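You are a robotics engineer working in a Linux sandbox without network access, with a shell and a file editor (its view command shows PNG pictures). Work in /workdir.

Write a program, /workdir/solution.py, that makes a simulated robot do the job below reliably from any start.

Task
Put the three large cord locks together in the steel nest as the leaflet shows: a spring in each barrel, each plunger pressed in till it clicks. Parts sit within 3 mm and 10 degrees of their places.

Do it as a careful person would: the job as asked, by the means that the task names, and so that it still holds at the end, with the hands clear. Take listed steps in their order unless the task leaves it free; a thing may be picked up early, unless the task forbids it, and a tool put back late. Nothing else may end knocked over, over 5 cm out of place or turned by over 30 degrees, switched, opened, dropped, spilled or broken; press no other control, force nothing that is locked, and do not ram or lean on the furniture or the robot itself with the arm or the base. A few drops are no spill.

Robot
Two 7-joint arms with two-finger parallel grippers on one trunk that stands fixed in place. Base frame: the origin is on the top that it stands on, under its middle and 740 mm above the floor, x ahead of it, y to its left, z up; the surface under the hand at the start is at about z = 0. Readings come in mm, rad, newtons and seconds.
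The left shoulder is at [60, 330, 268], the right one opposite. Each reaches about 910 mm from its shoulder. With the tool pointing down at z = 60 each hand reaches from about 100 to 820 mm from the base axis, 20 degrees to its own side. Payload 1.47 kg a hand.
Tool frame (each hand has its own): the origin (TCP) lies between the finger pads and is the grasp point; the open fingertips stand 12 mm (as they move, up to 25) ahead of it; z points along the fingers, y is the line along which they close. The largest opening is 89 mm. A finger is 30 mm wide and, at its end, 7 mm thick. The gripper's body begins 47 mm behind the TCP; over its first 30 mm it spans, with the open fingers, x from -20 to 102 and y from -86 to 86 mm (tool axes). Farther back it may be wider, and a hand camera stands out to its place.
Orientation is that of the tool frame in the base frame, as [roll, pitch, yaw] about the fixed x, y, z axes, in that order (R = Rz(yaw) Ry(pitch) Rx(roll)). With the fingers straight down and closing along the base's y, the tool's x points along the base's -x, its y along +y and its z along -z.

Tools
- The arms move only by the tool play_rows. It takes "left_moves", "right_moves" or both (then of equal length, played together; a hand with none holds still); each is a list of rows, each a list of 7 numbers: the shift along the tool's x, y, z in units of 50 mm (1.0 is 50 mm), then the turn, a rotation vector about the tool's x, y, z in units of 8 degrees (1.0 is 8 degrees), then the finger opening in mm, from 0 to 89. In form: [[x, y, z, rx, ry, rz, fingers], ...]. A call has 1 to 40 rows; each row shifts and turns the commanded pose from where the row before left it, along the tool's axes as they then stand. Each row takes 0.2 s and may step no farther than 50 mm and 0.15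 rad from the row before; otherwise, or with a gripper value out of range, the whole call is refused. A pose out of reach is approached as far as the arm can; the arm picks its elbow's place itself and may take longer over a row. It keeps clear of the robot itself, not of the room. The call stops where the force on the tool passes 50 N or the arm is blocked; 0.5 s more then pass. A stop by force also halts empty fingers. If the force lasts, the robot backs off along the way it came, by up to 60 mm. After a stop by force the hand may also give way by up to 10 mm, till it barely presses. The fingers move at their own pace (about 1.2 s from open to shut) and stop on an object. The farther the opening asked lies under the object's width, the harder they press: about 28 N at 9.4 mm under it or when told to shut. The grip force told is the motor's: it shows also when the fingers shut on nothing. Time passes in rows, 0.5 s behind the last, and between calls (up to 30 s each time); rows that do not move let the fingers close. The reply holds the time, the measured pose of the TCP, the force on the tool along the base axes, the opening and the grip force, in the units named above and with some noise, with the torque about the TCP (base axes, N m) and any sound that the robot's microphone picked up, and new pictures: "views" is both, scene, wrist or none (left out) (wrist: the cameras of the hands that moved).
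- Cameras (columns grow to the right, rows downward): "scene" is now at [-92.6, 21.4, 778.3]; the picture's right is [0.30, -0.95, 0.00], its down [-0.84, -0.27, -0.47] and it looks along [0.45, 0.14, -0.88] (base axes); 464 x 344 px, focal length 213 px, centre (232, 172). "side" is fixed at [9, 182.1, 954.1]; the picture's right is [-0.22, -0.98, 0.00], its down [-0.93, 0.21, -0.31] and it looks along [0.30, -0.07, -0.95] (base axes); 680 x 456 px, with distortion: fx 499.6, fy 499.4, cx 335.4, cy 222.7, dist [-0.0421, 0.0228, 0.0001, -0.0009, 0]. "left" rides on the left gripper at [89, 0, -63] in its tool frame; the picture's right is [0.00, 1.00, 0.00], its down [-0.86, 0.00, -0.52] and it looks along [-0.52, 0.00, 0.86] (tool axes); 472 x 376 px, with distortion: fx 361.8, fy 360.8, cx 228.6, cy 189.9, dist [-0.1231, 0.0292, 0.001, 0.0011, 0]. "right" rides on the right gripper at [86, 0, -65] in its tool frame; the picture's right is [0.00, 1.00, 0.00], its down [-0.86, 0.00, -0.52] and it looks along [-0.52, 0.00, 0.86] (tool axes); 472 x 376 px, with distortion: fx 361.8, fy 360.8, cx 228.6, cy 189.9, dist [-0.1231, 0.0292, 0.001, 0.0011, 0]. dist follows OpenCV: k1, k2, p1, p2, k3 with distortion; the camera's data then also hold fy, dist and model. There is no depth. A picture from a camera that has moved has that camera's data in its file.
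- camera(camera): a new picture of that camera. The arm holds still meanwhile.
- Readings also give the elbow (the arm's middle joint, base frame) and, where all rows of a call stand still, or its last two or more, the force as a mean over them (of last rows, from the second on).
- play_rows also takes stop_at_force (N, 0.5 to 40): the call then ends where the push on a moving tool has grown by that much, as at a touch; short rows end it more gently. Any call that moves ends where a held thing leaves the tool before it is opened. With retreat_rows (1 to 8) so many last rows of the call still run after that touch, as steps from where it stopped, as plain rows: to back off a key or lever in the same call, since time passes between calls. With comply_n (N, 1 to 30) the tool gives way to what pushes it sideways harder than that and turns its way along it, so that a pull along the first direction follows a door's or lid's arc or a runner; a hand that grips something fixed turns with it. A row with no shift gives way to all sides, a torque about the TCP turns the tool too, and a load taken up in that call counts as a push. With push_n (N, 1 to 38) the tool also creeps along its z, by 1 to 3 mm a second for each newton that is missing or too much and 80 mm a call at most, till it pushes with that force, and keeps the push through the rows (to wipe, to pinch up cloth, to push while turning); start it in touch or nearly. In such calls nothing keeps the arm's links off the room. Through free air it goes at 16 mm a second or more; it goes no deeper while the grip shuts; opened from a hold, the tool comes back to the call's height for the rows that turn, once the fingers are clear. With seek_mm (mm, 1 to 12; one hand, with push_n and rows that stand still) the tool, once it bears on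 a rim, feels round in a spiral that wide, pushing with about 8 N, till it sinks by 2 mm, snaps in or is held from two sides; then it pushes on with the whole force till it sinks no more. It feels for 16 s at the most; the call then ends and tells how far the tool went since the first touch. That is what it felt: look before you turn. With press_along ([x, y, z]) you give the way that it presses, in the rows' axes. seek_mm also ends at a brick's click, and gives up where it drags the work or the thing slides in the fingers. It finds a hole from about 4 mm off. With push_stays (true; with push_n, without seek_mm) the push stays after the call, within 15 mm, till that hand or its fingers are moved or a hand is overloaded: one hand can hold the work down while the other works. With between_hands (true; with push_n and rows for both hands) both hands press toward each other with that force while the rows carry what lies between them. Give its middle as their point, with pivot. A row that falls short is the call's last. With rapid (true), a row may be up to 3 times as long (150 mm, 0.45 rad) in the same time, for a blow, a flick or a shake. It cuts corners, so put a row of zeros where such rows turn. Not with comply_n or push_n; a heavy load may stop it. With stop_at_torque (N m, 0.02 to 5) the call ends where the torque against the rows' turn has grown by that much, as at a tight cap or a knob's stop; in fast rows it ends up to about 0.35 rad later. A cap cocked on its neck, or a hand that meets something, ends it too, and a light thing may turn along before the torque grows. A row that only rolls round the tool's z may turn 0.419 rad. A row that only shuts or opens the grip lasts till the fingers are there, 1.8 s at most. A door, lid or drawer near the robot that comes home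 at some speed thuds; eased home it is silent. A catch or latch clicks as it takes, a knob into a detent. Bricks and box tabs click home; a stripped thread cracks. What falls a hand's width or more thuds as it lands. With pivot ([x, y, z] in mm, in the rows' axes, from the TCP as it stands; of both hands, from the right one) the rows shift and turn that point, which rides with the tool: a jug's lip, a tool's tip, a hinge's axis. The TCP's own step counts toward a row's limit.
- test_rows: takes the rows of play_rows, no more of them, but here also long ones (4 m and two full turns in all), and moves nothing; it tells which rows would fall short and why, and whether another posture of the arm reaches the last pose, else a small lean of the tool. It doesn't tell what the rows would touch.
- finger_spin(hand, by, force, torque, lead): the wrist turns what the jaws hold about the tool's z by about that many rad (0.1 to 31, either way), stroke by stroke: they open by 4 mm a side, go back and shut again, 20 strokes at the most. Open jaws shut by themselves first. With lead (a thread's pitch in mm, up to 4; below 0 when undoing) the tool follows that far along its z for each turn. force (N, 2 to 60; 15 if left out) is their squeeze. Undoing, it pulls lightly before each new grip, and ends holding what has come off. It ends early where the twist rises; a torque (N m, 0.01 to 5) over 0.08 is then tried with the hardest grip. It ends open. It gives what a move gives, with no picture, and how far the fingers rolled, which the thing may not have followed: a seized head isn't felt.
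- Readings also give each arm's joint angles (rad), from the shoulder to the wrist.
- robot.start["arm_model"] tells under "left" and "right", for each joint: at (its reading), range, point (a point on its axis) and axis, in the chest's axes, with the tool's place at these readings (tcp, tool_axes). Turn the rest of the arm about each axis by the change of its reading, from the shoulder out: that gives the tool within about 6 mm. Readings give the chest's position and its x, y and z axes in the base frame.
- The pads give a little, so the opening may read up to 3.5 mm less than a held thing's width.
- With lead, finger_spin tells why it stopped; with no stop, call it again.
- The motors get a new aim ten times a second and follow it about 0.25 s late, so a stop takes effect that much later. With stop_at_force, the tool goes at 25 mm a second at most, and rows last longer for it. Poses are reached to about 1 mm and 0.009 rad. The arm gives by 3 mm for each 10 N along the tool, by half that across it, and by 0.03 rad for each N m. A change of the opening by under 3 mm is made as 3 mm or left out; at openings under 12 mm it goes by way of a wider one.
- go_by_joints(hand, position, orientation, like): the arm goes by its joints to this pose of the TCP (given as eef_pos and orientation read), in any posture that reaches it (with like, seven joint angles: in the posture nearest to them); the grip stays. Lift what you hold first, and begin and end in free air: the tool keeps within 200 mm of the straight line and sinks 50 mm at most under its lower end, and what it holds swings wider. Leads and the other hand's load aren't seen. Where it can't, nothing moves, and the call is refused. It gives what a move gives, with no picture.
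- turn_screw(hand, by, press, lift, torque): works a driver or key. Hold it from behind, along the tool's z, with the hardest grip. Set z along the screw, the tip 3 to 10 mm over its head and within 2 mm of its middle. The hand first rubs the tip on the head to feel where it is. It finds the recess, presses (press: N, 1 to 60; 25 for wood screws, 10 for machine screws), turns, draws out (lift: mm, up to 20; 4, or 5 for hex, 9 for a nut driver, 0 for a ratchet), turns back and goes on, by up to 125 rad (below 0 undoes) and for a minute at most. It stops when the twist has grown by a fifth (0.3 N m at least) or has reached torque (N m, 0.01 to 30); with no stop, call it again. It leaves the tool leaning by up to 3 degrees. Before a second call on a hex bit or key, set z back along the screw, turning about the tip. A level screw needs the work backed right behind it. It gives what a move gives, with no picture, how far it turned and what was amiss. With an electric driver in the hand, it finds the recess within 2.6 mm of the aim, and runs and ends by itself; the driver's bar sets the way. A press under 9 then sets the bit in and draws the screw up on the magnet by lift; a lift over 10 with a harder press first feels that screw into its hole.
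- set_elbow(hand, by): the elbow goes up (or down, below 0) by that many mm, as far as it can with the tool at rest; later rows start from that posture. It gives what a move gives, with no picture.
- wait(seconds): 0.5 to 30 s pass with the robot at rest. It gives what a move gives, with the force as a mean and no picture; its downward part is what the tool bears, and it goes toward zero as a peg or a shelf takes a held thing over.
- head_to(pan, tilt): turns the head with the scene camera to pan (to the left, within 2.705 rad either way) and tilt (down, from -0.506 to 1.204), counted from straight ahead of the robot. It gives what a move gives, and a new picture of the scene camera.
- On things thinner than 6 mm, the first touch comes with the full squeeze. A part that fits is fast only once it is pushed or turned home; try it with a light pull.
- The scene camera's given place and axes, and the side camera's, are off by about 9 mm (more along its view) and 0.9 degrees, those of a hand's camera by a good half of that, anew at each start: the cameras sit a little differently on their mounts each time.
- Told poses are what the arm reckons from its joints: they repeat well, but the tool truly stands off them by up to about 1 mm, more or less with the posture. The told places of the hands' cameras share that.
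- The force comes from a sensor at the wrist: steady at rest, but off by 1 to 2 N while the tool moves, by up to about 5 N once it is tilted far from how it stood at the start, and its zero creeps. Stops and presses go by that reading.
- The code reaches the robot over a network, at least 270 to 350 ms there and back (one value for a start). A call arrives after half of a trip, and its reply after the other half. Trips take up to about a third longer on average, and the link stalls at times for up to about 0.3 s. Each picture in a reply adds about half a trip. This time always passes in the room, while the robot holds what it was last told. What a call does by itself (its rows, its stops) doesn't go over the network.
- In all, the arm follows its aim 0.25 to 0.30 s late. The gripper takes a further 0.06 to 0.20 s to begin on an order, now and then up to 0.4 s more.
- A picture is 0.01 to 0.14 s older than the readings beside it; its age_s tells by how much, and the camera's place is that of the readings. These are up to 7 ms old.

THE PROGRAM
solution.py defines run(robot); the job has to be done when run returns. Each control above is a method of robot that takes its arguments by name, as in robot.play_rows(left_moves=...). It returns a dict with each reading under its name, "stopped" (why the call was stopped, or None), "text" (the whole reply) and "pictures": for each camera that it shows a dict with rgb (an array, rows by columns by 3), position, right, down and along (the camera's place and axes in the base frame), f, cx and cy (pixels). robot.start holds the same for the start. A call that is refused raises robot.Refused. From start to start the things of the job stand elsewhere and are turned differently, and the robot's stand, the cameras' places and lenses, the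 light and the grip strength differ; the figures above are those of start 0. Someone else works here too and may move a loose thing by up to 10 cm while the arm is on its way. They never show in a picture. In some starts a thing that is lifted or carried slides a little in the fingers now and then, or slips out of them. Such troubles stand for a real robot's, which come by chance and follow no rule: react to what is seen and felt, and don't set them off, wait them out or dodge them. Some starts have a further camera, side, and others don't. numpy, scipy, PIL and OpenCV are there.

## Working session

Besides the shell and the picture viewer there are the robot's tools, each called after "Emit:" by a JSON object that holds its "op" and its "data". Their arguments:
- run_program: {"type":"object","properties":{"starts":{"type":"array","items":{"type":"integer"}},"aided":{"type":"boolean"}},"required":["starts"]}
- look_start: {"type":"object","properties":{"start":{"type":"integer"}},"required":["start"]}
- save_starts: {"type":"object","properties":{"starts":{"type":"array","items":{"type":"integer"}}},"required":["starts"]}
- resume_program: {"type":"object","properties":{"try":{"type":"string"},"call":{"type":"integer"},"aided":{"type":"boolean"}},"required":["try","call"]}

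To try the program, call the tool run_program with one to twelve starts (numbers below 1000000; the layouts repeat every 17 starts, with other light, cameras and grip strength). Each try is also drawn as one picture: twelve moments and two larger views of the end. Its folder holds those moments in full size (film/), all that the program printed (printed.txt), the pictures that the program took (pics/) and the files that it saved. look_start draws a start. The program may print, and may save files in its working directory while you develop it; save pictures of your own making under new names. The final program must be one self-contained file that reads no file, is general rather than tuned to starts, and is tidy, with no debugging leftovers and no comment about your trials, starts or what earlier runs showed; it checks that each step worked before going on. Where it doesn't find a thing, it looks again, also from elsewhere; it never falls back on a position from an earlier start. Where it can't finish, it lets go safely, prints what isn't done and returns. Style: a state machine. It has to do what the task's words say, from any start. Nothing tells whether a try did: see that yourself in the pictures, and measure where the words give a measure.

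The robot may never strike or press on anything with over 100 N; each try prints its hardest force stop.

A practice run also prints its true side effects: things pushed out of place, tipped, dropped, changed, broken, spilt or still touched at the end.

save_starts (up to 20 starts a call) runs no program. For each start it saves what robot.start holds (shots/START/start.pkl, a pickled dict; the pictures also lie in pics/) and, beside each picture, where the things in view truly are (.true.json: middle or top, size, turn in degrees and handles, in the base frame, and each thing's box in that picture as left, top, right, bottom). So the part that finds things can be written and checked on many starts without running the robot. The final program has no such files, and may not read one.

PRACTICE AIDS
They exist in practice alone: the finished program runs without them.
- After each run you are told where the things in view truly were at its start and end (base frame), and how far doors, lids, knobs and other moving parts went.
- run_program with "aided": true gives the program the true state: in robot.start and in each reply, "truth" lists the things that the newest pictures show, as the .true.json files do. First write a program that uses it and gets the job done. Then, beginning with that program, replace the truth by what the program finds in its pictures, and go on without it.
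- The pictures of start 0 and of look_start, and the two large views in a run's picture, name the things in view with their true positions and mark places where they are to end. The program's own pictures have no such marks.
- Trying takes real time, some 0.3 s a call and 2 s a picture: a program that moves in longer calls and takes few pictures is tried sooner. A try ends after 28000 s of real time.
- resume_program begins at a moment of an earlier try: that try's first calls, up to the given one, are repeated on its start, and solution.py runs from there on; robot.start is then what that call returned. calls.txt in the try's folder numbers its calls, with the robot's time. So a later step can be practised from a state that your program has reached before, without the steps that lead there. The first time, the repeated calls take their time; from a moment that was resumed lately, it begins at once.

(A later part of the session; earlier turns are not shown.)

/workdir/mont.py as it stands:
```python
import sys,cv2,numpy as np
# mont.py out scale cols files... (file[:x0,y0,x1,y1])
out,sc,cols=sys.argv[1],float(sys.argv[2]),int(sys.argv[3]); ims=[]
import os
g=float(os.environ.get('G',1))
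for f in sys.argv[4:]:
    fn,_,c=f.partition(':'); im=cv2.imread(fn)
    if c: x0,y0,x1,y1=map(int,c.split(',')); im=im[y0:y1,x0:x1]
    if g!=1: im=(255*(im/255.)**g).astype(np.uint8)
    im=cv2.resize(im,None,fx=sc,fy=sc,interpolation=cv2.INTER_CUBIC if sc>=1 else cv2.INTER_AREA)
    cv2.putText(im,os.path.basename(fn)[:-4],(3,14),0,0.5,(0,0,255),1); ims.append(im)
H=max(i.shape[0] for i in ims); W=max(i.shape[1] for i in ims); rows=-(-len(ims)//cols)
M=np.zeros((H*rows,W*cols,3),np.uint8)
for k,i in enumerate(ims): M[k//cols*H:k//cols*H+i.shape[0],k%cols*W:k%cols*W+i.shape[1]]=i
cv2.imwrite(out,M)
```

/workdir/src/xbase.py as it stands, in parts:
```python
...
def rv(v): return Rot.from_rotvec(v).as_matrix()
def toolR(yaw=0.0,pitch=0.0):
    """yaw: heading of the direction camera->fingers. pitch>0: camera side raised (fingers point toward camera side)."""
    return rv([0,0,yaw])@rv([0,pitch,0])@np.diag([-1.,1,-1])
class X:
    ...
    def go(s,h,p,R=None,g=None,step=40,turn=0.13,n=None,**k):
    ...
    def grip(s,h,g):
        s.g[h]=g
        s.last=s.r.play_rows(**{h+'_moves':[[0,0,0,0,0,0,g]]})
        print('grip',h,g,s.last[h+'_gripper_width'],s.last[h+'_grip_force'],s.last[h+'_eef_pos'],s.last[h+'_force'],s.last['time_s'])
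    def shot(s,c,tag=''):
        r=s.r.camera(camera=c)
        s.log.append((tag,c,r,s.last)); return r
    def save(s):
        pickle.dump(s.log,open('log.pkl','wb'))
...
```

```bash
cd /workdir; cut -c1-900 runs/004_start0/printed.txt | sed -e 's/stop None//' | head -128
```

```text
go right [330 100 250] err [-0.8 -0.1 -0.3] [-0.0016  0.     -0.0006]  F [-0.2, 0.0, 0.4] w 88.8 0.0 t 1.8
{'stopped': None, 'text': 'right hand would fall short: row 2, 3 (row 2: joint 7 at its end (1 is at the shoulder); short by 1.0 mm and 0.524 rad; no clear posture reaches the last pose from here)', 'right hand would fall short': 'row 2, 3 (row 2: joint 7 at its end (1 is at the shoulder); short by 1.0 mm and 0.524 rad; no clear posture reaches the last pose from here)', 'pictures': {}}
{'stopped': None, 'text': 'every row is in reach', 'every row is in reach': '', 'pictures': {}}
go right [387.9 125.  221.5] err [0.68 0.8  1.17] [ 0.0051 -0.0033  0.0032]  F [0.1, 0.3, -0.2] w 88.8 0.1 t 4.2
[0.595, 0.599, 0.319, 1.262, 0.155, 1.583, -2.279] [220.8, -200.9, 482.1]
go right [402.3 125.   87.3] err [ 0.23 -1.2  -0.69] [0.0014 0.0057 0.0029]  F [0.3, 0.1, 0.1] w 88.8 0.2 t 6.5
[0.606, 0.747, 0.274, 1.407, 0.143, 1.311, -2.367] [246.1, -184.0, 449.0]
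go right [369.8 125.   95.3] err [-0.67  0.   -0.88] [-0.0086  0.     -0.0016]  F [-0.4, 0.1, 0.0] w 88.8 0.0 t 8.9
[0.796, 0.435, 0.199, 1.873, -0.119, 0.852, -2.084] [172.1, -200.9, 512.0]
go right [331.7 125.  110.4] err [-0.3   0.4   0.86] [ 0.0035  0.0008 -0.0057]  F [0.0, 0.1, -0.3] w 88.8 0.0 t 11.0
[0.974, 0.283, 0.131, 2.08, -0.421, 0.702, -1.723] [127.9, -216.9, 535.0]
go right [376.9 129.1 107.8] err [-0.15  0.47  0.3 ] [0.003  0.0019 0.0046]  F [-0.3, 0.1, 0.1] w 88.8 0.1 t 13.5
[0.696, 0.552, 0.293, 1.642, -0.07, 1.119, -2.588] [201.0, -192.8, 491.0]
go right [376.5 120.1 107.8] err [ 0.44 -0.32 -0.7 ] [-0.0041 -0.004  -0.0017]  F [0.2, 0.2, 0.1] w 88.8 0.1 t 16.6
[0.766, 0.426, 0.15, 1.847, 0.134, 0.904, -1.798] [176.0, -207.9, 513.0]
go right [369.3 122.8 126.5] err [ 0.22  0.02 -0.16] [-0.0007  0.0001 -0.0053]  F [0.0, 0.3, 0.1] w 88.8 0.1 t 19.2
[0.833, 0.33, 0.094, 1.946, 0.182, 0.808, -1.29] [154.0, -220.1, 528.1]
go right [368.  146.5 133.8] err [ 0.   -0.37  0.28] [-0.002  -0.0056  0.0052]  F [0.4, -0.2, -0.4] w 88.8 0.0 t 21.7
[1.014, 0.415, -0.019, 1.772, 0.003, 0.955, -0.581] [149.0, -190.0, 515.0]
go right [368.   96.6 142. ] err [-0.3   0.32 -0.28] [0.0047 0.0024 0.0033]  F [-0.2, 0.2, -0.2] w 88.8 0.1 t 23.9
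[0.775, 0.129, 0.124, 2.267, 0.599, 0.466, -1.182] [120.0, -263.1, 552.0]
go right [352.9 109.9 124.4] err [ 0.5  -0.4  -0.06] [ 0.001   0.0011 -0.0049]  F [-0.1, -0.1, -0.2] w 88.8 0.0 t 26.9
[1.115, 0.162, -0.126, 2.299, -0.152, 0.344, 0.349] [109.0, -244.2, 549.2]
go right [334.3 125.   92.3] err [0.04 0.3  0.03] [-0.006  -0.0017  0.0012]  F [-0.2, -0.1, -0.1] w 88.8 0.1 t 29.8
[1.553, 0.337, -0.438, 2.145, -0.501, 0.567, 1.557] [85.0, -188.9, 529.2]
go right [368.8 125.   99.6] err [-0.01 -0.1  -0.27] [ 0.0036  0.003  -0.    ]  F [-0.2, -0.2, -0.2] w 88.8 0.1 t 32.2
[1.15, 0.421, -0.195, 1.881, 0.112, 0.85, 0.897] [137.0, -182.0, 514.0]
go right [368.  193.  210.9] err [-0.5   0.04  0.22] [0.002  0.0006 0.0012]  F [0.0, -0.2, -0.2] w 88.8 0.0 t 36.3
[0.97, 0.482, 0.091, 1.443, -0.044, 1.216, -0.506] [159.1, -177.0, 503.0]
go right [280 -30 160] err [-0.2 -1.   0.1] [ 0.0036 -0.002  -0.0036]  F [-0.2, -0.1, 0.0] w 88.8 0.1 t 40.3
go right [260 -30  70] err [-0.1  0.1  0.5] [-0.0066 -0.003   0.0036]  F [-0.1, 0.0, 0.2] w 88.8 0.1 t 41.9
grip right 89 88.8 0.0 [259.8, -29.9, 70.7] [0.0, 0.2, 0.2] 43.1
grip right 70 70.0 0.1 [259.8, -30.0, 70.6] [-0.1, 0.2, 0.0] 45.4
grip right 50 50.0 0.0 [259.8, -30.0, 70.5] [-0.1, 0.0, 0.1] 47.4
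grip right 30 30.0 0.0 [259.8, -30.0, 70.5] [-0.1, 0.1, 0.0] 49.5
grip right 16 16.0 0.2 [259.8, -30.0, 70.4] [-0.1, 0.0, 0.2] 51.6
grip right 8 8.0 0.1 [259.8, -30.0, 70.4] [-0.1, -0.1, 0.1] 53.4
grip right 0 0.0 23.1 [259.8, -30.0, 70.3] [-0.1, 0.1, 0.2] 55.2
go right [280 -30  40] err [ 0.2 -0.5 -0.6] [-0.0016  0.005  -0.0036]  F [-0.5, -0.2, -0.1] w 0.0 22.3 t 57.0
go right [280 -30  40] err [-0.4  1.   1.1] [ 0.0016 -0.005   0.0056]  F [-0.5, 0.3, -0.3] w 0.0 22.5 t 58.1
go right [280 -30  40] err [ 0.2 -0.2 -0.2] [-0.0016  0.004  -0.0036]  F [-0.1, 0.4, 0.0] w 0.0 22.8 t 59.3
rel 0.3 [280.1, -30.1, 39.9] [-3.14, -0.004, 3.138]
rel 0.3 [280.1, -30.1, 39.8] [-3.14, -0.004, 3.138]
rel 0.3 [279.3, -30.4, 39.8] [-3.14, -0.004, 3.138]
rel -0.3 [279.4, -30.5, 39.8] [-3.14, -0.004, 3.138]
rel -0.3 [280.2, -30.1, 39.8] [-3.14, -0.004, 3.138]
still [280.1, -30.0, 39.8] [-3.14, -0.004, 3.138]
still [280.1, -30.0, 39.8] [-3.14, -0.004, 3.138]
go right [280 -30  18] err [-0.5  0.   6. ] [-0.0016  0.004  -0.0036] stop stopped in row 10 (right hand): the force on the tool changed by as much as was asked; the commanded pose now lies on the row's line, as far along as the tool got F [-0.2, -0.1, 0.2] w 0.0 22.6 t 70.1
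stopped in row 10 (right hand): the force on the tool changed by as much as was asked; the commanded pose now lies on the row's line, as far along as the tool got
[279.5, -30.0, 24.0] [-0.3, -0.3, 0.0]
go right [280 -30  30] err [ 0.3  0.1 -0.6] [ 0.0016 -0.005   0.0056]  F [-0.5, -0.2, 0.0] w 0.0 22.5 t 72.6
go right [280 -30  18] err [0.2 0.2 5.8] [ 0.0016 -0.005   0.0056] stop stopped in row 14 (right hand): the force on the tool changed by as much as was asked; the commanded pose now lies on the row's line, as far along as the tool got F [-0.2, 0.0, 0.2] w 0.0 22.8 t 76.2
stopped in row 14 (right hand): the force on the tool changed by as much as was asked; the commanded pose now lies on the row's line, as far along as the tool got
[280.2, -29.8, 23.9] [-0.4, 0.0, 0.3]
push [280.3, -29.8, 23.8] [-0.7, -0.8, 2.8]
push [280.3, -29.8, 23.8] [-1.3, -1.8, 5.6]
push [280.3, -29.8, 23.7] [-1.9, -2.6, 8.3]
go right [280 -30  90] err [ 0.1 -1.  -2.7] [ 0.0086  0.002  -0.0036]  F [0.0, 0.2, 0.4] w 0.0 22.3 t 83.4
go right [368 145  90] err [-0.3  0.6 -1.4] [-0.0036  0.002  -0.0036]  F [-0.3, -0.2, -0.3] w 0.0 22.0 t 85.5
go right [368 145  48] err [ 0.6 -0.1  1.7] [-0.0006 -0.      0.0036]  F [-0.1, 0.2, 0.4] w 0.0 23.0 t 86.8
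go right [368 145  36] err [ 1.  -0.1  8. ] [-0.0016  0.002   0.0036] stop stopped in row 12 (right hand): the force on the tool changed by as much as was asked; the commanded pose now lies on the row's line, as far along as the tool got F [-0.3, -0.1, 0.6] w 0.0 22.7 t 90.1
stopped in row 12 (right hand): the force on the tool changed by as much as was asked; the commanded pose now lies on the row's line, as far along as the tool got
[368.9, 145.0, 44.0] [-0.2, -0.1, 0.3]
go right [368 145 200] err [-0.7 -0.6 -1. ] [ 0.0006  0.002  -0.0026]  F [0.1, 0.2, 0.1] w 86.4 0.0 t 93.2
go right [ 330 -200  250] err [  3.8  66.  -14.1] [-0.0136 -0.0002  0.0246] stop stopped in row 9 (right hand): the arm was blocked (forearm on something outside); the commanded pose is now the measured one F [-0.1, -0.1, 0.1] w 88.8 0.1 t 97.0
go left [330 100 250] err [-0.1  0.3 -0.6] [0.0016 0.     0.0004]  F [-0.2, 0.1, -0.1] w 88.8 0.1 t 100.0
go left [387.9 125.  221.5] err [0.38 0.4  0.47] [-0.0023  0.0037 -0.0065]  F [0.0, -0.7, 0.4] w 88.8 0.0 t 101.8
[-1.407, -0.878, 1.419, 1.902, 0.785, 1.904, 2.937] [75.1, 104.1, 461.1]
go left [402.3 125.   87.3] err [ 0.53  0.7  -0.09] [-0.0014 -0.0013  0.0043]  F [-0.1, -0.5, 0.6] w 88.8 0.0 t 104.2
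[-1.517, -1.016, 1.684, 2.025, 0.981, 1.667, 2.869] [99.1, 75.0, 416.8]
go left [369.8 125.   95.3] err [-0.17 -0.9  -0.08] [ 0.0036 -0.005   0.0006]  F [-0.2, 0.2, -0.4] w 88.8 0.1 t 106.5
[-0.944, -1.117, 1.428, 2.471, 1.171, 1.299, 2.89] [-50.9, 89.2, 403.2]
go left [331.7 125.  110.4] err [ 0.3  -0.3   0.76] [-0.0004 -0.0032  0.0015]  F [0.1, 0.4, -0.6] w 88.8 0.0 t 108.5
[-0.536, -1.302, 1.335, 2.726, 1.285, 1.155, 3.005] [-154.0, 144.0, 357.9]
go left [376.9 120.9 107.8] err [-0.25  0.03 -1.  ] [-0.0022  0.0082 -0.0043]  F [0.0, -0.2, 0.1] w 88.8 0.0 t 110.9
[-1.107, -0.937, 1.504, 2.293, 0.93, 1.363, 2.55] [2.0, 97.0, 443.8]
go left [376.5 129.9 107.8] err [ 0.04 -2.18 -0.1 ] [ 0.0004  0.0007 -0.2481]  F [0.0, 0.1, 0.2] w 88.8 0.0 t 113.8
[-1.168, -1.22, 1.401, 2.327, 1.185, 1.623, 3.058] [0.9, 59.2, 376.9]
go left [369.3 127.2 126.5] err [  7.22   0.58 -18.56] [ 0.0014 -0.0009 -0.7697]  F [-0.1, 0.0, 0.1] w 88.8 0.1 t 115.5
[-1.166, -1.218, 1.4, 2.328, 1.185, 1.621, 3.06] [1.1, 60.0, 376.9]
go left [368.  103.5 133.8] err [  8.5   24.27 -25.92] [-0.1477  0.1125 -1.2918]  F [-0.2, 0.1, 0.2] w 88.8 0.1 t 117.1
[-1.166, -1.218, 1.4, 2.328, 1.185, 1.621, 3.06] [1.1, 60.0, 376.9]
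go left [368.  153.4 142. ] err [  8.5  -25.62 -34.08] [ 0.2259 -0.1697 -1.2855]  F [-0.2, 0.1, 0.2] w 88.8 0.1 t 118.8
[-1.166, -1.218, 1.4, 2.328, 1.185, 1.621, 3.06] [1.1, 60.0, 376.9]
go left [352.9 140.1 124.4] err [ 23.6  -12.3  -16.46] [ 0.2056 -0.0529 -2.0745]  F [-0.1, -0.1, 0.1] w 88.8 0.1 t 120.5
[-1.166, -1.218, 1.4, 2.328, 1.185, 1.621, 3.06] [1.1, 60.0, 376.9]
go left [334.3 125.   92.3] err [42.24  2.8  15.63] [ 0.3764  0.053  -2.8433]  F [-0.1, -0.1, 0.2] w 88.8 0.1 t 122.2
[-1.166, -1.218, 1.4, 2.328, 1.185, 1.621, 3.06] [1.1, 60.0, 376.9]
go left [368.8 125.   99.6] err [7.69 2.8  8.33] [-0.2478 -0.0335 -2.8562]  F [-0.3, 0.1, 0.3] w 88.8 0.0 t 123.8
[-1.166, -1.218, 1.4, 2.328, 1.185, 1.621, 3.06] [1.1, 60.0, 376.9]
go left [368.   57.  210.9] err [   8.5    70.76 -102.98] [-0.1478  0.1124 -1.2898]  F [-0.1, -0.1, 0.0] w 88.8 0.0 t 125.5
[-1.166, -1.218, 1.4, 2.328, 1.185, 1.621, 3.06] [1.1, 60.0, 376.9]
go left [280 260 160] err [  95.5 -131.7  -52.1] [-0.0233  0.172   0.2749]  F [-0.1, -0.1, 0.1] w 88.8 0.0 t 127.2
go left [260 260  70] err [ 115.5 -131.7   37.9] [-0.0233  0.172   0.2749]  F [-0.3, -0.2, 0.2] w 88.8 0.0 t 128.3
grip left 89 88.8 0.0 [375.5, 128.3, 107.9] [-0.2, -0.2, 0.2] 129.4
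grip left 70 70.0 0.1 [375.2, 128.3, 108.9] [-0.2, 0.0, 0.1] 131.7
grip left 50 50.0 0.1 [375.2, 128.3, 108.8] [0.0, -0.1, 0.2] 133.7
grip left 30 30.0 0.0 [375.2, 128.3, 108.8] [-0.2, -0.1, 0.2] 135.8
grip left 16 16.0 0.1 [375.2, 128.3, 108.8] [-0.2, -0.1, 0.2] 137.8
grip left 8 8.0 0.1 [375.2, 128.3, 108.8] [-0.4, 0.1, 0.1] 139.8
grip left 0 0.0 22.5 [375.2, 128.3, 108.8] [-0.2, -0.2, 0.1] 141.8
go left [280 260  40] err [  95.2 -131.7   68.8] [-0.0234  0.172   0.2768]  F [-0.2, -0.2, 0.2] w 0.0 22.6 t 143.4
go left [280 260  40] err [  95.2 -131.7   68.8] [-0.0234  0.172   0.2768]  F [-0.1, -0.1, 0.1] w 0.0 22.8 t 144.6
go left [280 260  40] err [  95.2 -131.7   68.8] [-0.0234  0.172   0.2768]  F [-0.2, -0.1, 0.4] w 0.0 22.2 t 145.7
rel 0.3 [375.2, 128.3, 108.8] [3.141, -0.173, -2.864]
rel 0.3 [375.2, 128.3, 108.8] [3.141, -0.173, -2.864]
rel 0.3 [375.2, 128.3, 108.8] [3.141, -0.173, -2.864]
rel -0.3 [375.2, 128.3, 108.8] [3.141, -0.173, -2.864]
rel -0.3 [375.2, 128.3, 108.8] [3.141, -0.173, -2.864]
still [375.2, 128.3, 108.8] [3.141, -0.173, -2.864]
still [375.2, 128.3, 108.8] [3.141, -0.173, -2.864]
go left [280 260  18] err [ 29.7 -39.5  27.5] [-0.016   0.0594  0.081 ]  F [-0.2, 0.0, 0.3] w 0.0 22.5 t 175.2
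hardest press of base, trunk or arm so far: 95 N | stops so far: 1
[309.7, 220.5, 45.5] [-0.3, -0.2, 0.2]
go left [280 260  30] err [ 29.7 -39.5  15.5] [-0.016   0.0594  0.081 ]  F [-0.3, -0.2, 0.2] w 0.0 22.3 t 177.7
go left [280 260  18] err [ 29.7 -39.5  27.5] [-0.016   0.0594  0.081 ]  F [-0.2, -0.2, 0.2] w 0.0 22.7 t 203.4
hardest press of base, trunk or arm so far: 95 N | stops so far: 1
[309.7, 220.5, 45.5] [-0.2, -0.2, 0.2]
push [309.7, 220.5, 45.5] [-0.2, -0.1, 0.3]
push [309.7, 220.5, 45.5] [-0.2, -0.1, 0.3]
push [309.7, 220.5, 45.5] [-0.1, -0.2, 0.1]
go left [280 260  90] err [ 29.7 -39.5 -44.5] [-0.016   0.0594  0.081 ]  F [-0.2, 0.1, 0.2] w 0.0 22.9 t 210.4
go left [368 145  90] err [-0.4  0.3  0.7] [ 0.0036 -0.003  -0.0016]  F [-0.2, 0.0, -0.2] w 0.0 22.7 t 211.9
go left [368 145  48] err [-0.4 -0.3 -0.8] [ 0.0016 -0.002   0.0006]  F [-0.1, -0.1, 0.2] w 0.0 23.1 t 213.2
go left [368 145  36] err [-0.4 -0.4  8.4] [ 0.0016 -0.005  -0.0016] stop stopped in row 8 (left hand): the force on the tool changed by as much as was asked; the commanded pose now lies on the row's line, as far along as the tool got F [0.1, -0.1, 0.3] w 0.0 22.4 t 215.8
hardest press of base, trunk or arm so far: 95 N | stops so far: 1 | stopped in row 8 (left hand): the force on the tool changed by as much as was asked; the commanded pose now lies on the row's line, as far along as the tool got
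[367.5, 144.6, 44.4] [0.0, 0.1, 0.3]
```

```bash
cd /workdir; python3 - <<'E'
import pickle
L=pickle.load(open('runs/004_start0/log.pkl','rb'))
for i in (13,19,20): print(L[i][0],L[i][3]['right_joint angles'],L[i][3]['right_elbow'],L[i][3]['right_eef_pos'])
print({k:v for k,v in L[20][3].items() if k not in('text','pictures')})
print(L[20][2].keys(), L[20][2]['text'])
E
ls runs/004_start0/film | head -20
```

```text
fing89 [0.878, -0.061, 0.108, 2.63, 0.0, 0.576, -2.159] [76.8, -299.9, 564.2] [259.8, -29.9, 70.7]
fing0 [0.878, -0.061, 0.108, 2.63, 0.0, 0.574, -2.159] [78.1, -300.1, 564.0] [259.8, -30.0, 70.3]
nest [0.625, -0.454, 0.005, 2.45, -0.012, 1.152, -2.532] [-6.1, -377.1, 554.0] [333.7, -134.0, 235.9]
{'stopped': None, 'time_s': 101.8, 'left_eef_pos': [388.3, 125.4, 222.0], 'left_orientation': [-3.139, -0.44, 3.134], 'left_force': [0.0, -0.7, 0.4], 'left_ft_torque': [0.09, -0.06, -0.06], 'left_gripper_width': 88.8, 'left_grip_force': 0.0, 'left_joint angles': [-1.407, -0.878, 1.419, 1.902, 0.785, 1.904, 2.937], 'left_elbow': [75.1, 104.1, 461.1], 'right_eef_pos': [333.7, -134.0, 235.9], 'right_orientation': [-3.128, 0.002, -3.117], 'right_force': [-0.2, -0.1, 0.1], 'right_ft_torque': [0.01, -0.03, 0.0], 'right_gripper_width': 88.8, 'right_grip_force': 0.0, 'right_joint angles': [0.625, -0.454, 0.005, 2.45, -0.012, 1.152, -2.532], 'right_elbow': [-6.1, -377.1, 554.0], "left joints allow a turn about the tool's z of": [6.283, -0.524], 'chest position': [0.0, 0.0, 268.0], 'chest axes': [[1.0, 0.0, 0.0], [0.0, 1.0, 0.0], [0.0, 0.0, 1.0]], 'head pan, tilt': [0.307, 1.077], 'hardest press of base, trunk or arm so far': '95 N', 'stops so far': 1}
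dict_keys(['stopped', 'text', 'taken', 'pictures']) taken
00_0s.png
01_19s.png
02_30s.png
03_47s.png
04_65s.png
05_82s.png
06_97s.png
07_115s.png
08_138s.png
09_163s.png
10_187s.png
11_222s.png
```

View /workdir/runs/004_start0/film.png

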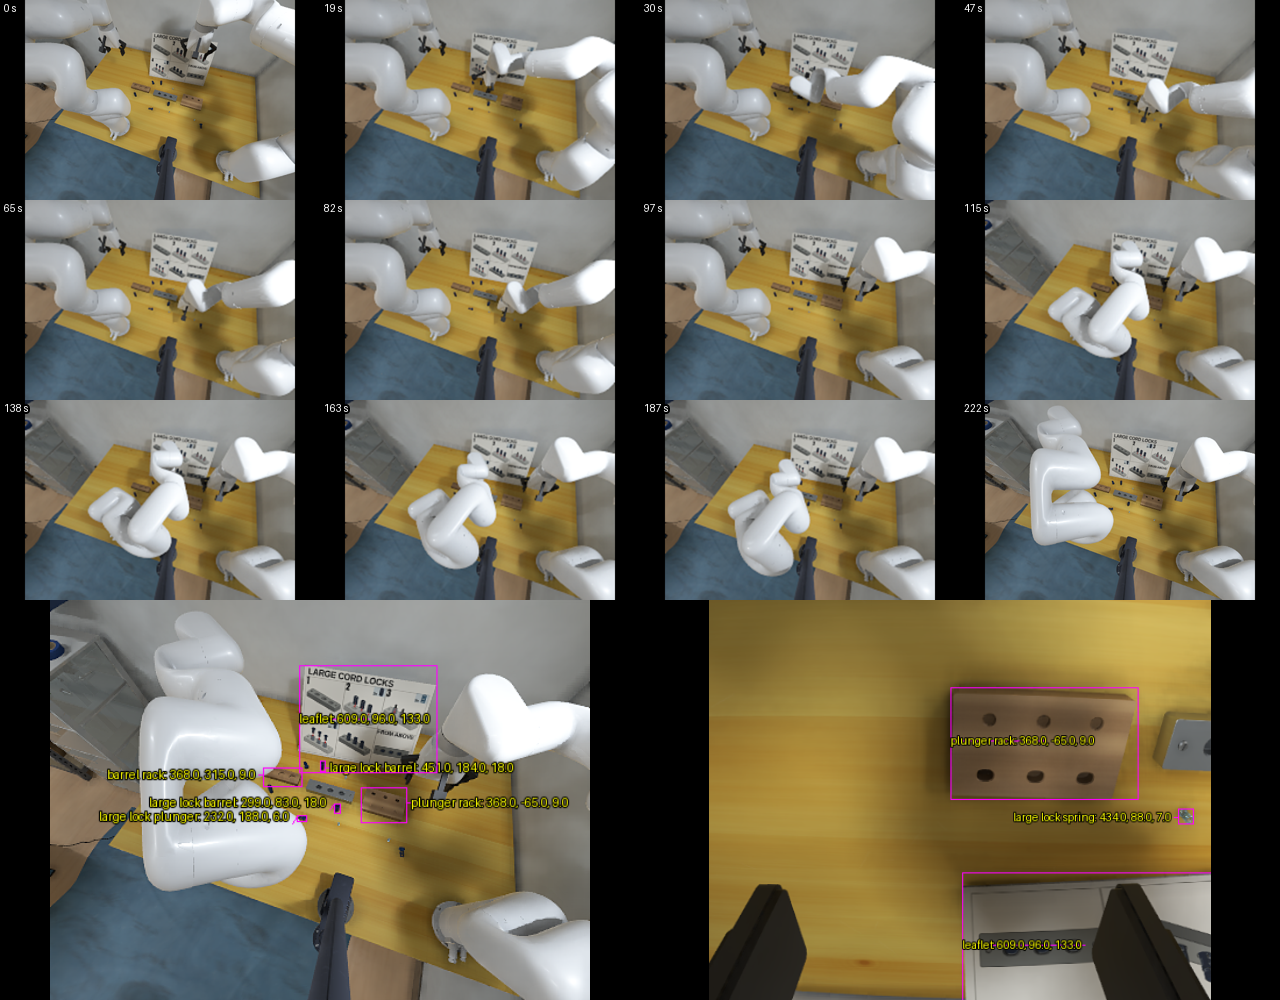

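```bash
cd /workdir; cat > kin0.py <<'E'
import numpy as np, pickle
from scipy.spatial.transform import Rotation as Rot
def rpy(o): return Rot.from_euler('xyz',o).as_matrix()
class Arm:
    def __init__(s,st,h):
        m=st['arm_model'][h]; C=np.array(st['chest axes']).T; c=np.array(st['chest position'])
        s.at=np.array(m['at']); s.lim=np.array(m['range']); s.pt=np.array(m['point'])@C.T+c; s.ax=np.array(m['axis'])@C.T
        s.ax/=np.linalg.norm(s.ax,axis=1)[:,None]
        s.tcp=C@m['tcp']+c; s.R=Rot.from_matrix(C@np.array(m['tool_axes']).T).as_matrix()
    def fk(s,q):
        R=np.eye(3); t=np.zeros(3); P=[];A=[];F=[]
        for i in range(7):
            P.append(R@s.pt[i]+t); A.append(R@s.ax[i])
            r=Rot.from_rotvec(s.ax[i]*(q[i]-s.at[i])).as_matrix()
            t=R@(s.pt[i]-r@s.pt[i])+t; R=R@r; F.append((R,t))
        return R@s.tcp+t,R@s.R,np.array(P),np.array(A),F
    def jac(s,q):
        p,R,P,A,_=s.fk(q); return p,R,np.vstack([np.cross(A,p-P).T,A.T])
if __name__=='__main__':
    st=pickle.load(open('shots/0/start.pkl','rb')); L=pickle.load(open('runs/004_start0/log.pkl','rb'))
    np.set_printoptions(precision=3,suppress=True,linewidth=150)
    for h in ('left','right'):
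        a=Arm(st,h); p,R,P,A,_=a.fk(np.zeros(7)); print(h,p,'\n',R.round(2).tolist(),'\n',P.round(1).tolist(),A.round(2).tolist())
    a=Arm(st,'right'); prev=None
    for tag,c,r,l in L[:14]:
        q=np.array(l['right_joint angles']); p,R,*_=a.fk(q); T=rpy(l['right_orientation']); tp=np.array(l['right_eef_pos'])
        e=(p-tp,Rot.from_matrix(R@T.T).as_rotvec())
        if prev is not None:
            x=prev.copy(); p0,R0,_=a.jac(x); w=Rot.from_matrix(R0.T@R).as_rotvec()
            for k in np.linspace(0,1,60):
                for it in range(2):
                    pp,RR,J=a.jac(x); d=np.r_[p0+(p-p0)*k-pp,Rot.from_matrix(R0@Rot.from_rotvec(w*k).as_matrix()@RR.T).as_rotvec()]
                    x+=np.linalg.pinv(J)@d
            print(e[0],e[1],'dq',x-q)
        prev=q
E
python3 kin0.py
```

```text
left [ -40.801  329.96  1150.35 ] 
 [[-1.0, -0.0, 0.0], [0.0, -1.0, -0.0], [0.0, -0.0, 1.0]] 
 [[60.1, 330.0, 268.0], [60.1, 330.0, 268.0], [60.1, 330.0, 561.0], [112.6, 330.0, 561.0], [35.1, 329.9, 903.5], [35.1, 329.9, 903.5], [-40.9, 330.0, 1000.5]] [[0.0, 0.0, -1.0], [0.0, 1.0, 0.0], [-0.0, -0.0, -1.0], [0.0, 1.0, 0.0], [-0.0, 0.0, -1.0], [0.0, 1.0, 0.0], [-0.0, 0.0, -1.0]]
right [ -41.099 -330.006 1150.307] 
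 [[-1.0, -0.0, -0.0], [0.0, -1.0, -0.0], [-0.0, -0.0, 1.0]] 
 [[59.9, -330.0, 268.0], [59.9, -330.0, 268.0], [60.0, -330.0, 561.0], [112.5, -330.0, 561.1], [34.9, -330.0, 903.5], [34.9, -330.0, 903.5], [-41.1, -330.0, 1000.5]] [[0.0, 0.0, 1.0], [0.0, 1.0, 0.0], [-0.0, 0.0, 1.0], [0.0, 1.0, -0.0], [-0.0, 0.0, 1.0], [0.0, 1.0, -0.0], [-0.0, -0.0, 1.0]]
[-0.301  0.271  0.212] [ 0.001 -0.001  0.001] dq [-0.013  0.002  0.018  0.    -0.012 -0.001  0.007]
[0.244 0.01  0.419] [-0.001 -0.001 -0.   ] dq [ 0.008 -0.001 -0.008  0.     0.005 -0.    -0.003]
[ 0.628  0.029 -0.123] [ 0.001  0.    -0.002] dq [ 0.004 -0.    -0.004  0.     0.002 -0.    -0.001]
[ 0.004 -0.064 -0.225] [ 0.    -0.    -0.001] dq [ 0.006 -0.001 -0.007  0.     0.004 -0.    -0.003]
[ 0.083 -0.316 -0.402] [-0.001  0.001  0.001] dq [-0.014  0.001  0.015  0.    -0.008 -0.001  0.005]
[-0.329 -0.378  0.083] [ 0.     0.002 -0.   ] dq [ 0.012 -0.    -0.013 -0.     0.006  0.001 -0.004]
[ 0.154 -0.856 -0.512] [-0.001  0.001 -0.   ] dq [ 0.011  0.    -0.012 -0.     0.006  0.    -0.004]
[-0.453  0.638  0.955] [ 0.002 -0.003  0.001] dq [ 0.02  -0.    -0.02  -0.     0.005  0.001 -0.003]
[ 0.185 -0.195  0.083] [-0.     0.    -0.001] dq [ 0.023  0.    -0.022  0.     0.009 -0.001 -0.007]
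[ 0.534 -0.35   0.295] [-0.001 -0.002 -0.001] dq [-0.07  -0.009  0.072 -0.004 -0.04   0.012  0.027]
[-0.309 -0.074  0.035] [-0.001  0.001  0.   ] dq [ 0.006  0.001 -0.007 -0.     0.004  0.    -0.002]
[-0.131  0.221  0.317] [ 0.001 -0.001 -0.   ] dq [ 0.023 -0.001 -0.031  0.     0.015 -0.    -0.009]
[ 0.311 -0.405  0.035] [-0.001  0.    -0.001] dq [-0.077 -0.001  0.078 -0.     0.009  0.    -0.007]
```

```bash
cd /workdir; cat > src/xarm.py <<'E'
def rot_y(a):
    c, s = np.cos(a), np.sin(a)
    m = np.zeros(np.shape(a) + (3, 3))
    m[..., 0, 0], m[..., 0, 2], m[..., 1, 1], m[..., 2, 0], m[..., 2, 2] = c, s, 1, -s, c
    return m
def rot_z(a):
    c, s = np.cos(a), np.sin(a)
    m = np.zeros(np.shape(a) + (3, 3))
    m[..., 0, 0], m[..., 0, 1], m[..., 1, 0], m[..., 1, 1], m[..., 2, 2] = c, -s, s, c, 1
    return m
def wrap(a): return (a + np.pi) % (2 * np.pi) - np.pi
def unit(v): return v / np.linalg.norm(v, axis=-1, keepdims=True)
def tr(m): return np.swapaxes(m, -1, -2)
class Arm:
    def __init__(self, start, side):
        model = start["arm_model"][side]
        chest, origin = np.array(start["chest axes"]).T, np.array(start["chest position"])
        points = np.array(model["point"]) @ chest.T + origin
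        axes = unit(np.array(model["axis"]) @ chest.T)
        points = np.vstack([points, chest @ model["tcp"] + origin])
        tool = chest @ np.array(model["tool_axes"]).T
        for i in range(6, -1, -1):
            back = rv(-axes[i] * model["at"][i])
            points[i + 1:] = (points[i + 1:] - points[i]) @ back.T + points[i]
            axes[i + 1:] = axes[i + 1:] @ back.T
            tool = back @ tool
        self.sign = np.sign(axes.sum(1))
        self.limits = np.array(model["range"])
        self.shoulder = points[0]
        flat = np.array([1.0, 0.0, 1.0])
        self.upper, self.fore, self.hand = (flat * (points[j] - points[i]) for i, j in ((0, 3), (3, 4), (4, 7)))
        self.tool = np.round(tool)
    def frames(self, q):
        q = q * self.sign
        rs, r = [], np.eye(3)
        for i in range(7):
            r = r @ (rot_y if i % 2 else rot_z)(q[..., i]); rs.append(r)
        s = np.broadcast_to(self.shoulder, q.shape[:-1] + (3,))
        e = s + rs[2] @ self.upper; w = e + rs[3] @ self.fore; t = w + rs[5] @ self.hand
        return np.stack(rs, -3), np.stack([s, s, s, e, w, w, t], -2)
    def pose(self, q):
        r, o = self.frames(q); return o[..., 6, :], r[..., 6, :, :] @ self.tool
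    def postures(self, p, R):
        q7 = np.tile(np.arange(-3.0, 3.001, 0.04), 2); branch = np.repeat([1, -1], len(q7) // 2)
        r6 = R @ self.tool.T @ rot_z(-q7)
        d = p - r6 @ self.hand - self.shoulder
        le, lf = np.linalg.norm(self.upper), np.linalg.norm(self.fore)
        with np.errstate(invalid="ignore"):
            q4 = np.arccos(((d * d).sum(1) - le ** 2 - lf ** 2) / (2 * le * lf)) + math.atan2(*self.upper[::2]) - math.atan2(*self.fore[::2])
            d3 = unit(self.upper + rot_y(q4) @ self.fore); y3 = np.broadcast_to([0.0, 1.0, 0.0], d3.shape); n3 = np.cross(d3, y3)
            d = unit(d); m = unit(np.cross([0, 0, 1.0], d)); n = np.cross(d, m)
            a3, y6 = rot_y(q4)[:, :, 2], r6[:, :, 1]
            cn, cm = (n * y6).sum(1), (m * y6).sum(1)
            sw = wrap(np.arctan2(cm, cn) + branch * np.arccos(-(a3 * d3).sum(1) * (d * y6).sum(1) / ((a3 * n3).sum(1) * np.hypot(cn, cm))))
        n = np.cos(sw)[:, None] * n + np.sin(sw)[:, None] * m
        r3 = np.stack([d, n, np.cross(n, d)], -1) @ np.stack([d3, n3, y3], -2)
        w = tr(r3 @ rot_y(q4)) @ r6
        q = np.stack([np.arctan2(r3[:, 1, 2], r3[:, 0, 2]), np.arccos(np.clip(r3[:, 2, 2], -1, 1)), np.arctan2(r3[:, 2, 1], -r3[:, 2, 0]), q4,
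                      np.arctan2(-w[:, 0, 1], w[:, 1, 1]), np.arctan2(-w[:, 2, 0], w[:, 2, 2]), q7], 1)
        o = q.copy(); o[:, 0], o[:, 1], o[:, 2] = wrap(q[:, 0] + np.pi), -q[:, 1], wrap(q[:, 2] + np.pi)
        q, sw = np.vstack([q, o]) * self.sign, np.tile(sw, 2)
        ok = ((q > self.limits[:, 0] + 0.1) & (q < self.limits[:, 1] - 0.1)).all(1)
        return q[ok], sw[ok]
E
cat > src/e3.py <<'E'
def short(r):
    return ' | '.join(l for l in r['text'].split('\n') if not any(l.startswith(k) for k in ('left_','right_','chest','head','time','right joints','left joints')))
def run(robot):
    np.set_printoptions(precision=3,suppress=True,linewidth=150)
    x=X(robot); D=math.radians
    A={h:Arm(robot.start,h) for h in ('left','right')}
    def gj(h,p,R,psi=0):
        p=np.array(p,float); q,sw=A[h].postures(p,R); k=np.argmin(3*(sw-psi)**2+0.05*q[:,2]**2+0.3*q[:,4]**2); t=x.last['time_s']; t0=time.time()
        try: x.last=robot.go_by_joints(hand=h,position=p.tolist(),orientation=Rot.from_matrix(R).as_euler('xyz').tolist(),like=q[k].tolist())
        except robot.Refused as e: print('refused',e,q[k]); return
        pp,RR=x.pose(h)
        print('gj',h,q[k],'dq',np.array(x.last[h+'_joint angles'])-q[k],'err',pp-p,Rot.from_matrix(RR@R.T).as_rotvec(),'dt %.1f %.1f'%(x.last['time_s']-t,time.time()-t0),short(x.last))
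        return p,R
    x.go('right',[490,-306,330]); x.go('left',[453,88,330])
    gj('left',[330,330,300],toolR(D(90)))
    gj('right',[300,-250,250],toolR(D(-60)))
    x.shot('side','arm'); x.shot('scene','arm')
    gj('right',[300,-250,250],toolR(D(-60)),0.4)
    gj('right',[300,-250,250],toolR(D(-60)),-0.4)
    x.shot('side','arm'); x.shot('scene','arm')
    gj('right',[290,-200,150],toolR(D(-170)))
    gj('right',[290,-200,150],toolR(D(120)))
    gj('right',[290,-200,140],toolR(D(120)))
    c,R=gj('right',[268,-175,70],toolR(D(0)))
    def rel(d,w=(0,0,0),still=0,n=1):
        nonlocal c,R
        d=np.array(d,float); w=np.array(w,float)
        x.last=robot.play_rows(right_moves=[[*(R.T@d/50/n).tolist(),*(w/n/D(8)).tolist(),89]]*n+[[0,0,0,0,0,0,89]]*still)
        c=c+d; R=R@rv(w); pp,RR=x.pose('right')
        print('rel',d,w,still,'err',pp-c,Rot.from_matrix(RR@R.T).as_rotvec())
    rel([0,0,0]); 
    for k in range(5): rel([0.2,0,0])
    for k in range(3): rel([0,-0.3,0],still=2)
    for k in range(3): rel([0,0,0.3],still=0)
    rel([0,0,30]); rel([0,0,0]); rel([0,0,0]); rel([0,0,-30],n=6); rel([0,0,0]); rel([3,0,0]); rel([-3,0,0]); rel([0,3,0],n=3); rel([0,-3,0],n=3); rel([0,0,3]); rel([0,0,-3],n=6)
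    rel([0,0,0],[0,0,0.005]);rel([0,0,0],[0,0,0.005]);rel([0,0,0],[0,0,0.005]); rel([0,0,0],[0,0.1,0]); rel([0,0,0],[0,-0.1,0],n=4)
    for k in range(3): gj('right',[268+0.3*k,-175,70],toolR(D(0)))
    gj('right',[268,-175,120],toolR(0,D(-35)))
    x.shot('side','arm'); x.shot('scene','arm')
    gj('right',[280,-120,150],toolR(0))
    gj('left',[270,130,130],toolR(D(-90),D(-45)))
    x.shot('left','grip'); x.shot('side','arm'); x.shot('scene','arm')
    x.grip('right',24); x.shot('left','grip')
    gj('right',[280,-120,150],toolR(D(-90)))
    x.shot('left','grip')
    x.grip('right',89); x.shot('left','grip')
    gj('right',[280,-120,70],toolR(D(0))); x.shot('left','grip')
    x.save()
E
cat src/xbase.py src/xarm.py src/e3.py > solution.py; python3 - <<'E'
import sys; sys.path.insert(0,'.')
from solution import *
st=pickle.load(open('shots/1/start.pkl','rb'))
for h in ('left','right'):
    a=Arm(st,h); print(a.sign,a.upper,a.fore,a.hand,a.tool.tolist())
    q=np.array(st[h+'_joint angles']); print(a.pose(q)[0],st[h+'_eef_pos'])
    p=np.array([300,-100,100.]); R=toolR(1,0.4); t=time.time(); Q,sw=a.postures(p,R); print(time.time()-t,len(Q),np.abs(a.pose(Q)[0]-p).max(),np.abs(a.pose(Q)[1]-R).max())
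    k=np.argmin(abs(sw)+abs(Q[:,2])+abs(Q[:,4])); print(Q[k],sw[k],a.frames(Q[k])[1][3])
E
```

```text
[-1.  1. -1.  1. -1.  1. -1.] [ 52.52191961   0.         292.9939569 ] [-77.55513866  -0.         342.43145522] [-76.06359359  -0.         246.76901445] [[-1.0, -0.0, -0.0], [0.0, -1.0, -0.0], [-0.0, -0.0, 1.0]]
[453.83702635  87.25606407 266.48838519] [453.8, 88.1, 265.8]
0.0011179447174072266 145 4.547473508864641e-13 1.0038680056016197e-15
[ 0.83151954  0.19693089  0.12635532  2.25601874  0.614483    0.62673718
 -1.68      ] 0.024980523547229794 [128.12572492 245.20839725 545.13634463]
[1. 1. 1. 1. 1. 1. 1.] [ 52.49635135   0.         293.04785988] [-77.47369257  -0.         342.52820423] [-75.97143047  -0.         246.76085141] [[-1.0, -0.0, 0.0], [0.0, -1.0, -0.0], [0.0, -0.0, 1.0]]
[ 491.04728346 -307.11166545  242.3613383 ] [490.9, -306.6, 242.0]
0.00092315673828125 155 6.252776074688882e-13 1.2375442288268763e-15
[ 1.8432618   0.10913884 -1.04116307  2.34787478  0.012541    1.13044886
  2.92      ] 0.0969805054936872 [  87.78216965 -261.8867723   556.41546102]
```

Emit:
{"op": "run_program", "data": {"starts": [1]}}

```text
start 1: the program ran to its end; ended at 96 s after 61 calls; force stops 0; side effects: none; picture: runs/005_start1/film.png
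truly, at the start (base frame, mm): large lock barrel middle [210.0, 85.0, 18.0], turned -123.0 degrees; large lock barrel middle [159.0, -127.0, 18.0], turned -19.0 degrees; large lock barrel middle [120.0, 51.0, 18.0], turned 155.0 degrees; large lock plunger middle [334.0, 31.0, 6.0], turned 153.0 degrees; large lock plunger middle [346.0, -219.0, 6.0], turned -141.0 degrees; large lock plunger middle [216.0, -55.0, 6.0], turned -106.0 degrees; leaflet middle [496.0, -208.0, 133.0], turned -89.0 degrees; barrel rack middle [268.0, 15.0, 9.0], turned -90.0 degrees; plunger rack middle [268.0, -365.0, 9.0], turned -90.0 degrees
truly, at the end (base frame, mm): large lock barrel middle [210.0, 85.0, 18.0], turned -123.0 degrees; large lock barrel middle [159.0, -127.0, 18.0], turned -19.0 degrees; large lock spring middle [261.0, -176.0, 13.0], turned 27.0 degrees; large lock barrel middle [120.0, 51.0, 18.0], turned 155.0 degrees; large lock plunger middle [334.0, 31.0, 6.0], turned 153.0 degrees; large lock plunger middle [346.0, -219.0, 6.0], turned -141.0 degrees; large lock plunger middle [216.0, -55.0, 6.0], turned -106.0 degrees; barrel rack middle [268.0, 15.0, 9.0], turned -90.0 degrees; leaflet middle [496.0, -208.0, 133.0], turned -89.0 degrees; plunger rack middle [268.0, -365.0, 9.0], turned -90.0 degrees
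.2] [-0.004 -0.     0.001]
rel [  0.   0. -30.] [0. 0. 0.] 0 err [ 0.  -0.2  0. ] [-0.004  0.002  0.001]
rel [0. 0. 0.] [0. 0. 0.] 0 err [ 0.1 -0.1  0.3] [-0.004 -0.     0.001]
rel [3. 0. 0.] [0. 0. 0.] 0 err [-0.1  0.3  0.2] [-0.004 -0.     0.001]
rel [-3.  0.  0.] [0. 0. 0.] 0 err [-0.2 -0.3  0.1] [-0.004 -0.     0.001]
rel [0. 3. 0.] [0. 0. 0.] 0 err [-0.2  0.1  0.2] [-0.004 -0.     0.001]
rel [ 0. -3.  0.] [0. 0. 0.] 0 err [-0.1  0.1  0.1] [-0.004 -0.     0.001]
rel [0. 0. 3.] [0. 0. 0.] 0 err [-0.2 -0.1  0.4] [-0.004 -0.     0.001]
rel [ 0.  0. -3.] [0. 0. 0.] 0 err [-0.1  0.  -0.4] [-0.004 -0.     0.001]
rel [0. 0. 0.] [0.    0.    0.005] 0 err [-0.1  0.  -0.3] [-0.004  0.     0.006]
rel [0. 0. 0.] [0.    0.    0.005] 0 err [-0.1  0.  -0.4] [-0.004  0.     0.001]
rel [0. 0. 0.] [0.    0.    0.005] 0 err [-0.1  0.  -0.4] [-0.004  0.    -0.003]
rel [0. 0. 0.] [0.  0.1 0. ] 0 err [0.7 0.1 0.1] [ 0.004 -0.    -0.003]
rel [0. 0. 0.] [ 0.  -0.1  0. ] 0 err [-0.1 -0.3  0.3] [ 0.002  0.004 -0.003]
gj right [ 0.61  -0.424  0.038  2.969  0.028  0.596 -2.52 ] dq [ 0.036  0.    -0.048  0.002 -0.028 -0.001  0.019] err [ 0.4 -0.1 -0.1] [ 0.004  0.002 -0.006] dt 1.1 1.3 
gj right [ 0.61  -0.423  0.036  2.969  0.027  0.596 -2.52 ] dq [ 0.036 -0.001 -0.046  0.002 -0.027  0.001  0.019] err [ 0.1 -0.1  0. ] [ 0.004  0.002 -0.006] dt 1.1 1.3 
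gj right [ 0.611 -0.422  0.035  2.968  0.026  0.596 -2.52 ] dq [ 0.035 -0.002 -0.045  0.003 -0.026  0.001  0.019] err [-0.2 -0.1  0. ] [ 0.004  0.002 -0.006] dt 1.2 1.3 
gj right [ 2.052 -0.263 -0.564  2.933  1.951 -0.822  2.52 ] dq [-0.108  0.022  0.108 -0.008  0.026  0.026 -0.021] err [0.  0.9 0.2] [-0.001 -0.002 -0.003] dt 6.7 9.0 
gj right [ 0.803 -0.471 -0.041  2.725 -0.024  0.888 -2.36 ] dq [ 0.005 -0.005 -0.01   0.003 -0.002 -0.001 -0.003] err [ 0.3 -0.6  0.2] [0.006 0.    0.002] dt 7.5 8.0 
gj left [ 0.459 -0.649 -0.113  3.058  1.1    0.754  1.08 ] dq [-0.002  0.     0.001  0.002  0.005 -0.002 -0.001] err [ 0.4  0.  -0.1] [-0.002 -0.     0.004] dt 4.1 5.6 
grip right 24 24.0 0.1 [280.1, -120.4, 150.0] [0.2, 0.5, -0.1] 85.8
gj right [ 0.78  -0.471 -0.018  2.725 -0.011  0.887 -0.8  ] dq [-0.016 -0.     0.016  0.003  0.008 -0.002 -0.006] err [ 0.2  0.  -0.5] [ 0.    -0.002  0.002] dt 3.3 3.4 
grip right 89 88.8 0.1 [280.2, -120.0, 149.5] [0.1, 0.1, -0.4] 91.5
gj right [ 0.816 -0.245 -0.059  2.823 -0.027  0.563 -2.36 ] dq [ 0.032 -0.001 -0.037 -0.001 -0.015  0.002  0.011] err [ 0.  -0.2  0. ] [ 0.001  0.002 -0.002] dt 3.3 3.3
```

```bash
cd /workdir; head -30 runs/005_start1/printed.txt; python3 - <<'E'
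import pickle,cv2,numpy as np
L=pickle.load(open('runs/005_start1/log.pkl','rb'))
for i,(t,c,r,l) in enumerate(L): cv2.imwrite(f'v/t/{i}{c}.png',r['pictures'][c]['rgb'][...,::-1]); print(i,t,c)
E
G=0.7 python3 mont.py v/m.png 1.5 2 v/t/{6,9,10,11}left.png
```

```text
go right [ 490 -306  330] err [ 0.  -0.2  0. ] [ 0.002 -0.002  0.   ] stop None F [0.1, -0.1, -0.3] w 88.8 0.1 t 1.3
go left [453  88 330] err [-0.1  0.2 -0.4] [0. 0. 0.] stop None F [0.1, -0.3, -0.4] w 88.8 0.0 t 2.6
gj left [ 0.021 -0.73  -0.015  2.451 -0.01   1.421 -1.56 ] dq [ 0.017 -0.003 -0.009  0.001 -0.011 -0.002  0.012] err [-0.3 -0.1  0. ] [ 0.004 -0.002 -0.   ] dt 2.5 2.9 
gj right [ 0.342 -0.8   -0.015  2.631 -0.011  1.311 -1.76 ] dq [ 0.018  0.001 -0.013  0.001 -0.01  -0.     0.011] err [ 0.1  0.3 -0.6] [-0.001  0.001  0.001] dt 2.2 2.9 
gj right [-0.111 -0.852  0.33   2.622  0.252  1.351 -2.04 ] dq [ 0.017  0.004 -0.012 -0.001 -0.011  0.     0.008] err [-0.2  0.   0.2] [-0.003  0.     0.004] dt 2.7 1.4 
gj right [ 0.731 -0.846 -0.312  2.623 -0.238  1.346 -1.52 ] dq [ 0.007 -0.002 -0.004 -0.    -0.006  0.001  0.005] err [0.3 0.1 0.3] [-0.001 -0.002  0.002] dt 2.0 1.9 
gj right [ 0.546 -0.648 -0.033  2.841 -0.024  0.949  0.36 ] dq [-0.008  0.002  0.01  -0.001  0.007  0.002 -0.002] err [-0.4  0.1 -0.4] [-0.002  0.003 -0.002] dt 4.3 3.9 
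gj right [ 0.512 -0.648  0.003  2.841  0.003  0.949  1.56 ] dq [-0.013 -0.003  0.013  0.002  0.009 -0.    -0.007] err [-0.5 -0.1 -0.5] [ 0.    -0.    -0.002] dt 2.4 2.9 
gj right [ 0.512 -0.627  0.003  2.859  0.003  0.909  1.56 ] dq [-0.015  0.002  0.014 -0.     0.011 -0.001 -0.01 ] err [ 0.4  0.2 -0.5] [ 0.    -0.     0.001] dt 1.1 1.5 
gj right [ 0.61  -0.424  0.038  2.969  0.028  0.596 -2.52 ] dq [ 0.024  0.    -0.029 -0.    -0.026  0.003  0.017] err [-0.1 -0.4 -0.1] [-0.004 -0.     0.002] dt 5.6 6.6 
rel [0. 0. 0.] [0. 0. 0.] 0 err [ 0.1 -0.3  0.1] [-0.004 -0.     0.001]
rel [0.2 0.  0. ] [0. 0. 0.] 0 err [-0.1 -0.3  0.1] [-0.004 -0.     0.001]
rel [0.2 0.  0. ] [0. 0. 0.] 0 err [-0.3 -0.3  0.1] [-0.004 -0.     0.001]
rel [0.2 0.  0. ] [0. 0. 0.] 0 err [-0.5 -0.3  0.1] [-0.004 -0.     0.001]
rel [0.2 0.  0. ] [0. 0. 0.] 0 err [ 0.2  0.6 -0.3] [-0.004 -0.     0.001]
rel [0.2 0.  0. ] [0. 0. 0.] 0 err [-0.1  0.5 -0.3] [-0.004 -0.     0.001]
rel [ 0.  -0.3  0. ] [0. 0. 0.] 2 err [ 0.7  0.  -0.1] [-0.004 -0.     0.001]
rel [ 0.  -0.3  0. ] [0. 0. 0.] 2 err [-0.1 -0.4 -0.2] [-0.004 -0.     0.001]
rel [ 0.  -0.3  0. ] [0. 0. 0.] 2 err [-0.1 -0.1 -0.2] [-0.004 -0.     0.001]
rel [0.  0.  0.3] [0. 0. 0.] 0 err [-0.1 -0.1 -0.5] [-0.004 -0.     0.001]
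rel [0.  0.  0.3] [0. 0. 0.] 0 err [-0.3 -0.1  0.4] [-0.004 -0.     0.001]
rel [0.  0.  0.3] [0. 0. 0.] 0 err [-0.3 -0.1  0. ] [-0.004 -0.     0.001]
rel [ 0.  0. 30.] [0. 0. 0.] 0 err [0.  0.  0.3] [-0.002 -0.002  0.001]
rel [0. 0. 0.] [0. 0. 0.] 0 err [-0.1 -0.1 -0.2] [-0.004 -0.     0.001]
rel [0. 0. 0.] [0. 0. 0.] 0 err [-0.1 -0.1 -0.2] [-0.004 -0.     0.001]
rel [  0.   0. -30.] [0. 0. 0.] 0 err [ 0.  -0.2  0. ] [-0.004  0.002  0.001]
rel [0. 0. 0.] [0. 0. 0.] 0 err [ 0.1 -0.1  0.3] [-0.004 -0.     0.001]
rel [3. 0. 0.] [0. 0. 0.] 0 err [-0.1  0.3  0.2] [-0.004 -0.     0.001]
rel [-3.  0.  0.] [0. 0. 0.] 0 err [-0.2 -0.3  0.1] [-0.004 -0.     0.001]
rel [0. 3. 0.] [0. 0. 0.] 0 err [-0.2  0.1  0.2] [-0.004 -0.     0.001]
0 arm side
1 arm scene
2 arm side
3 arm scene
4 arm side
5 arm scene
6 grip left
7 arm side
8 arm scene
9 grip left
10 grip left
11 grip left
12 grip left
```

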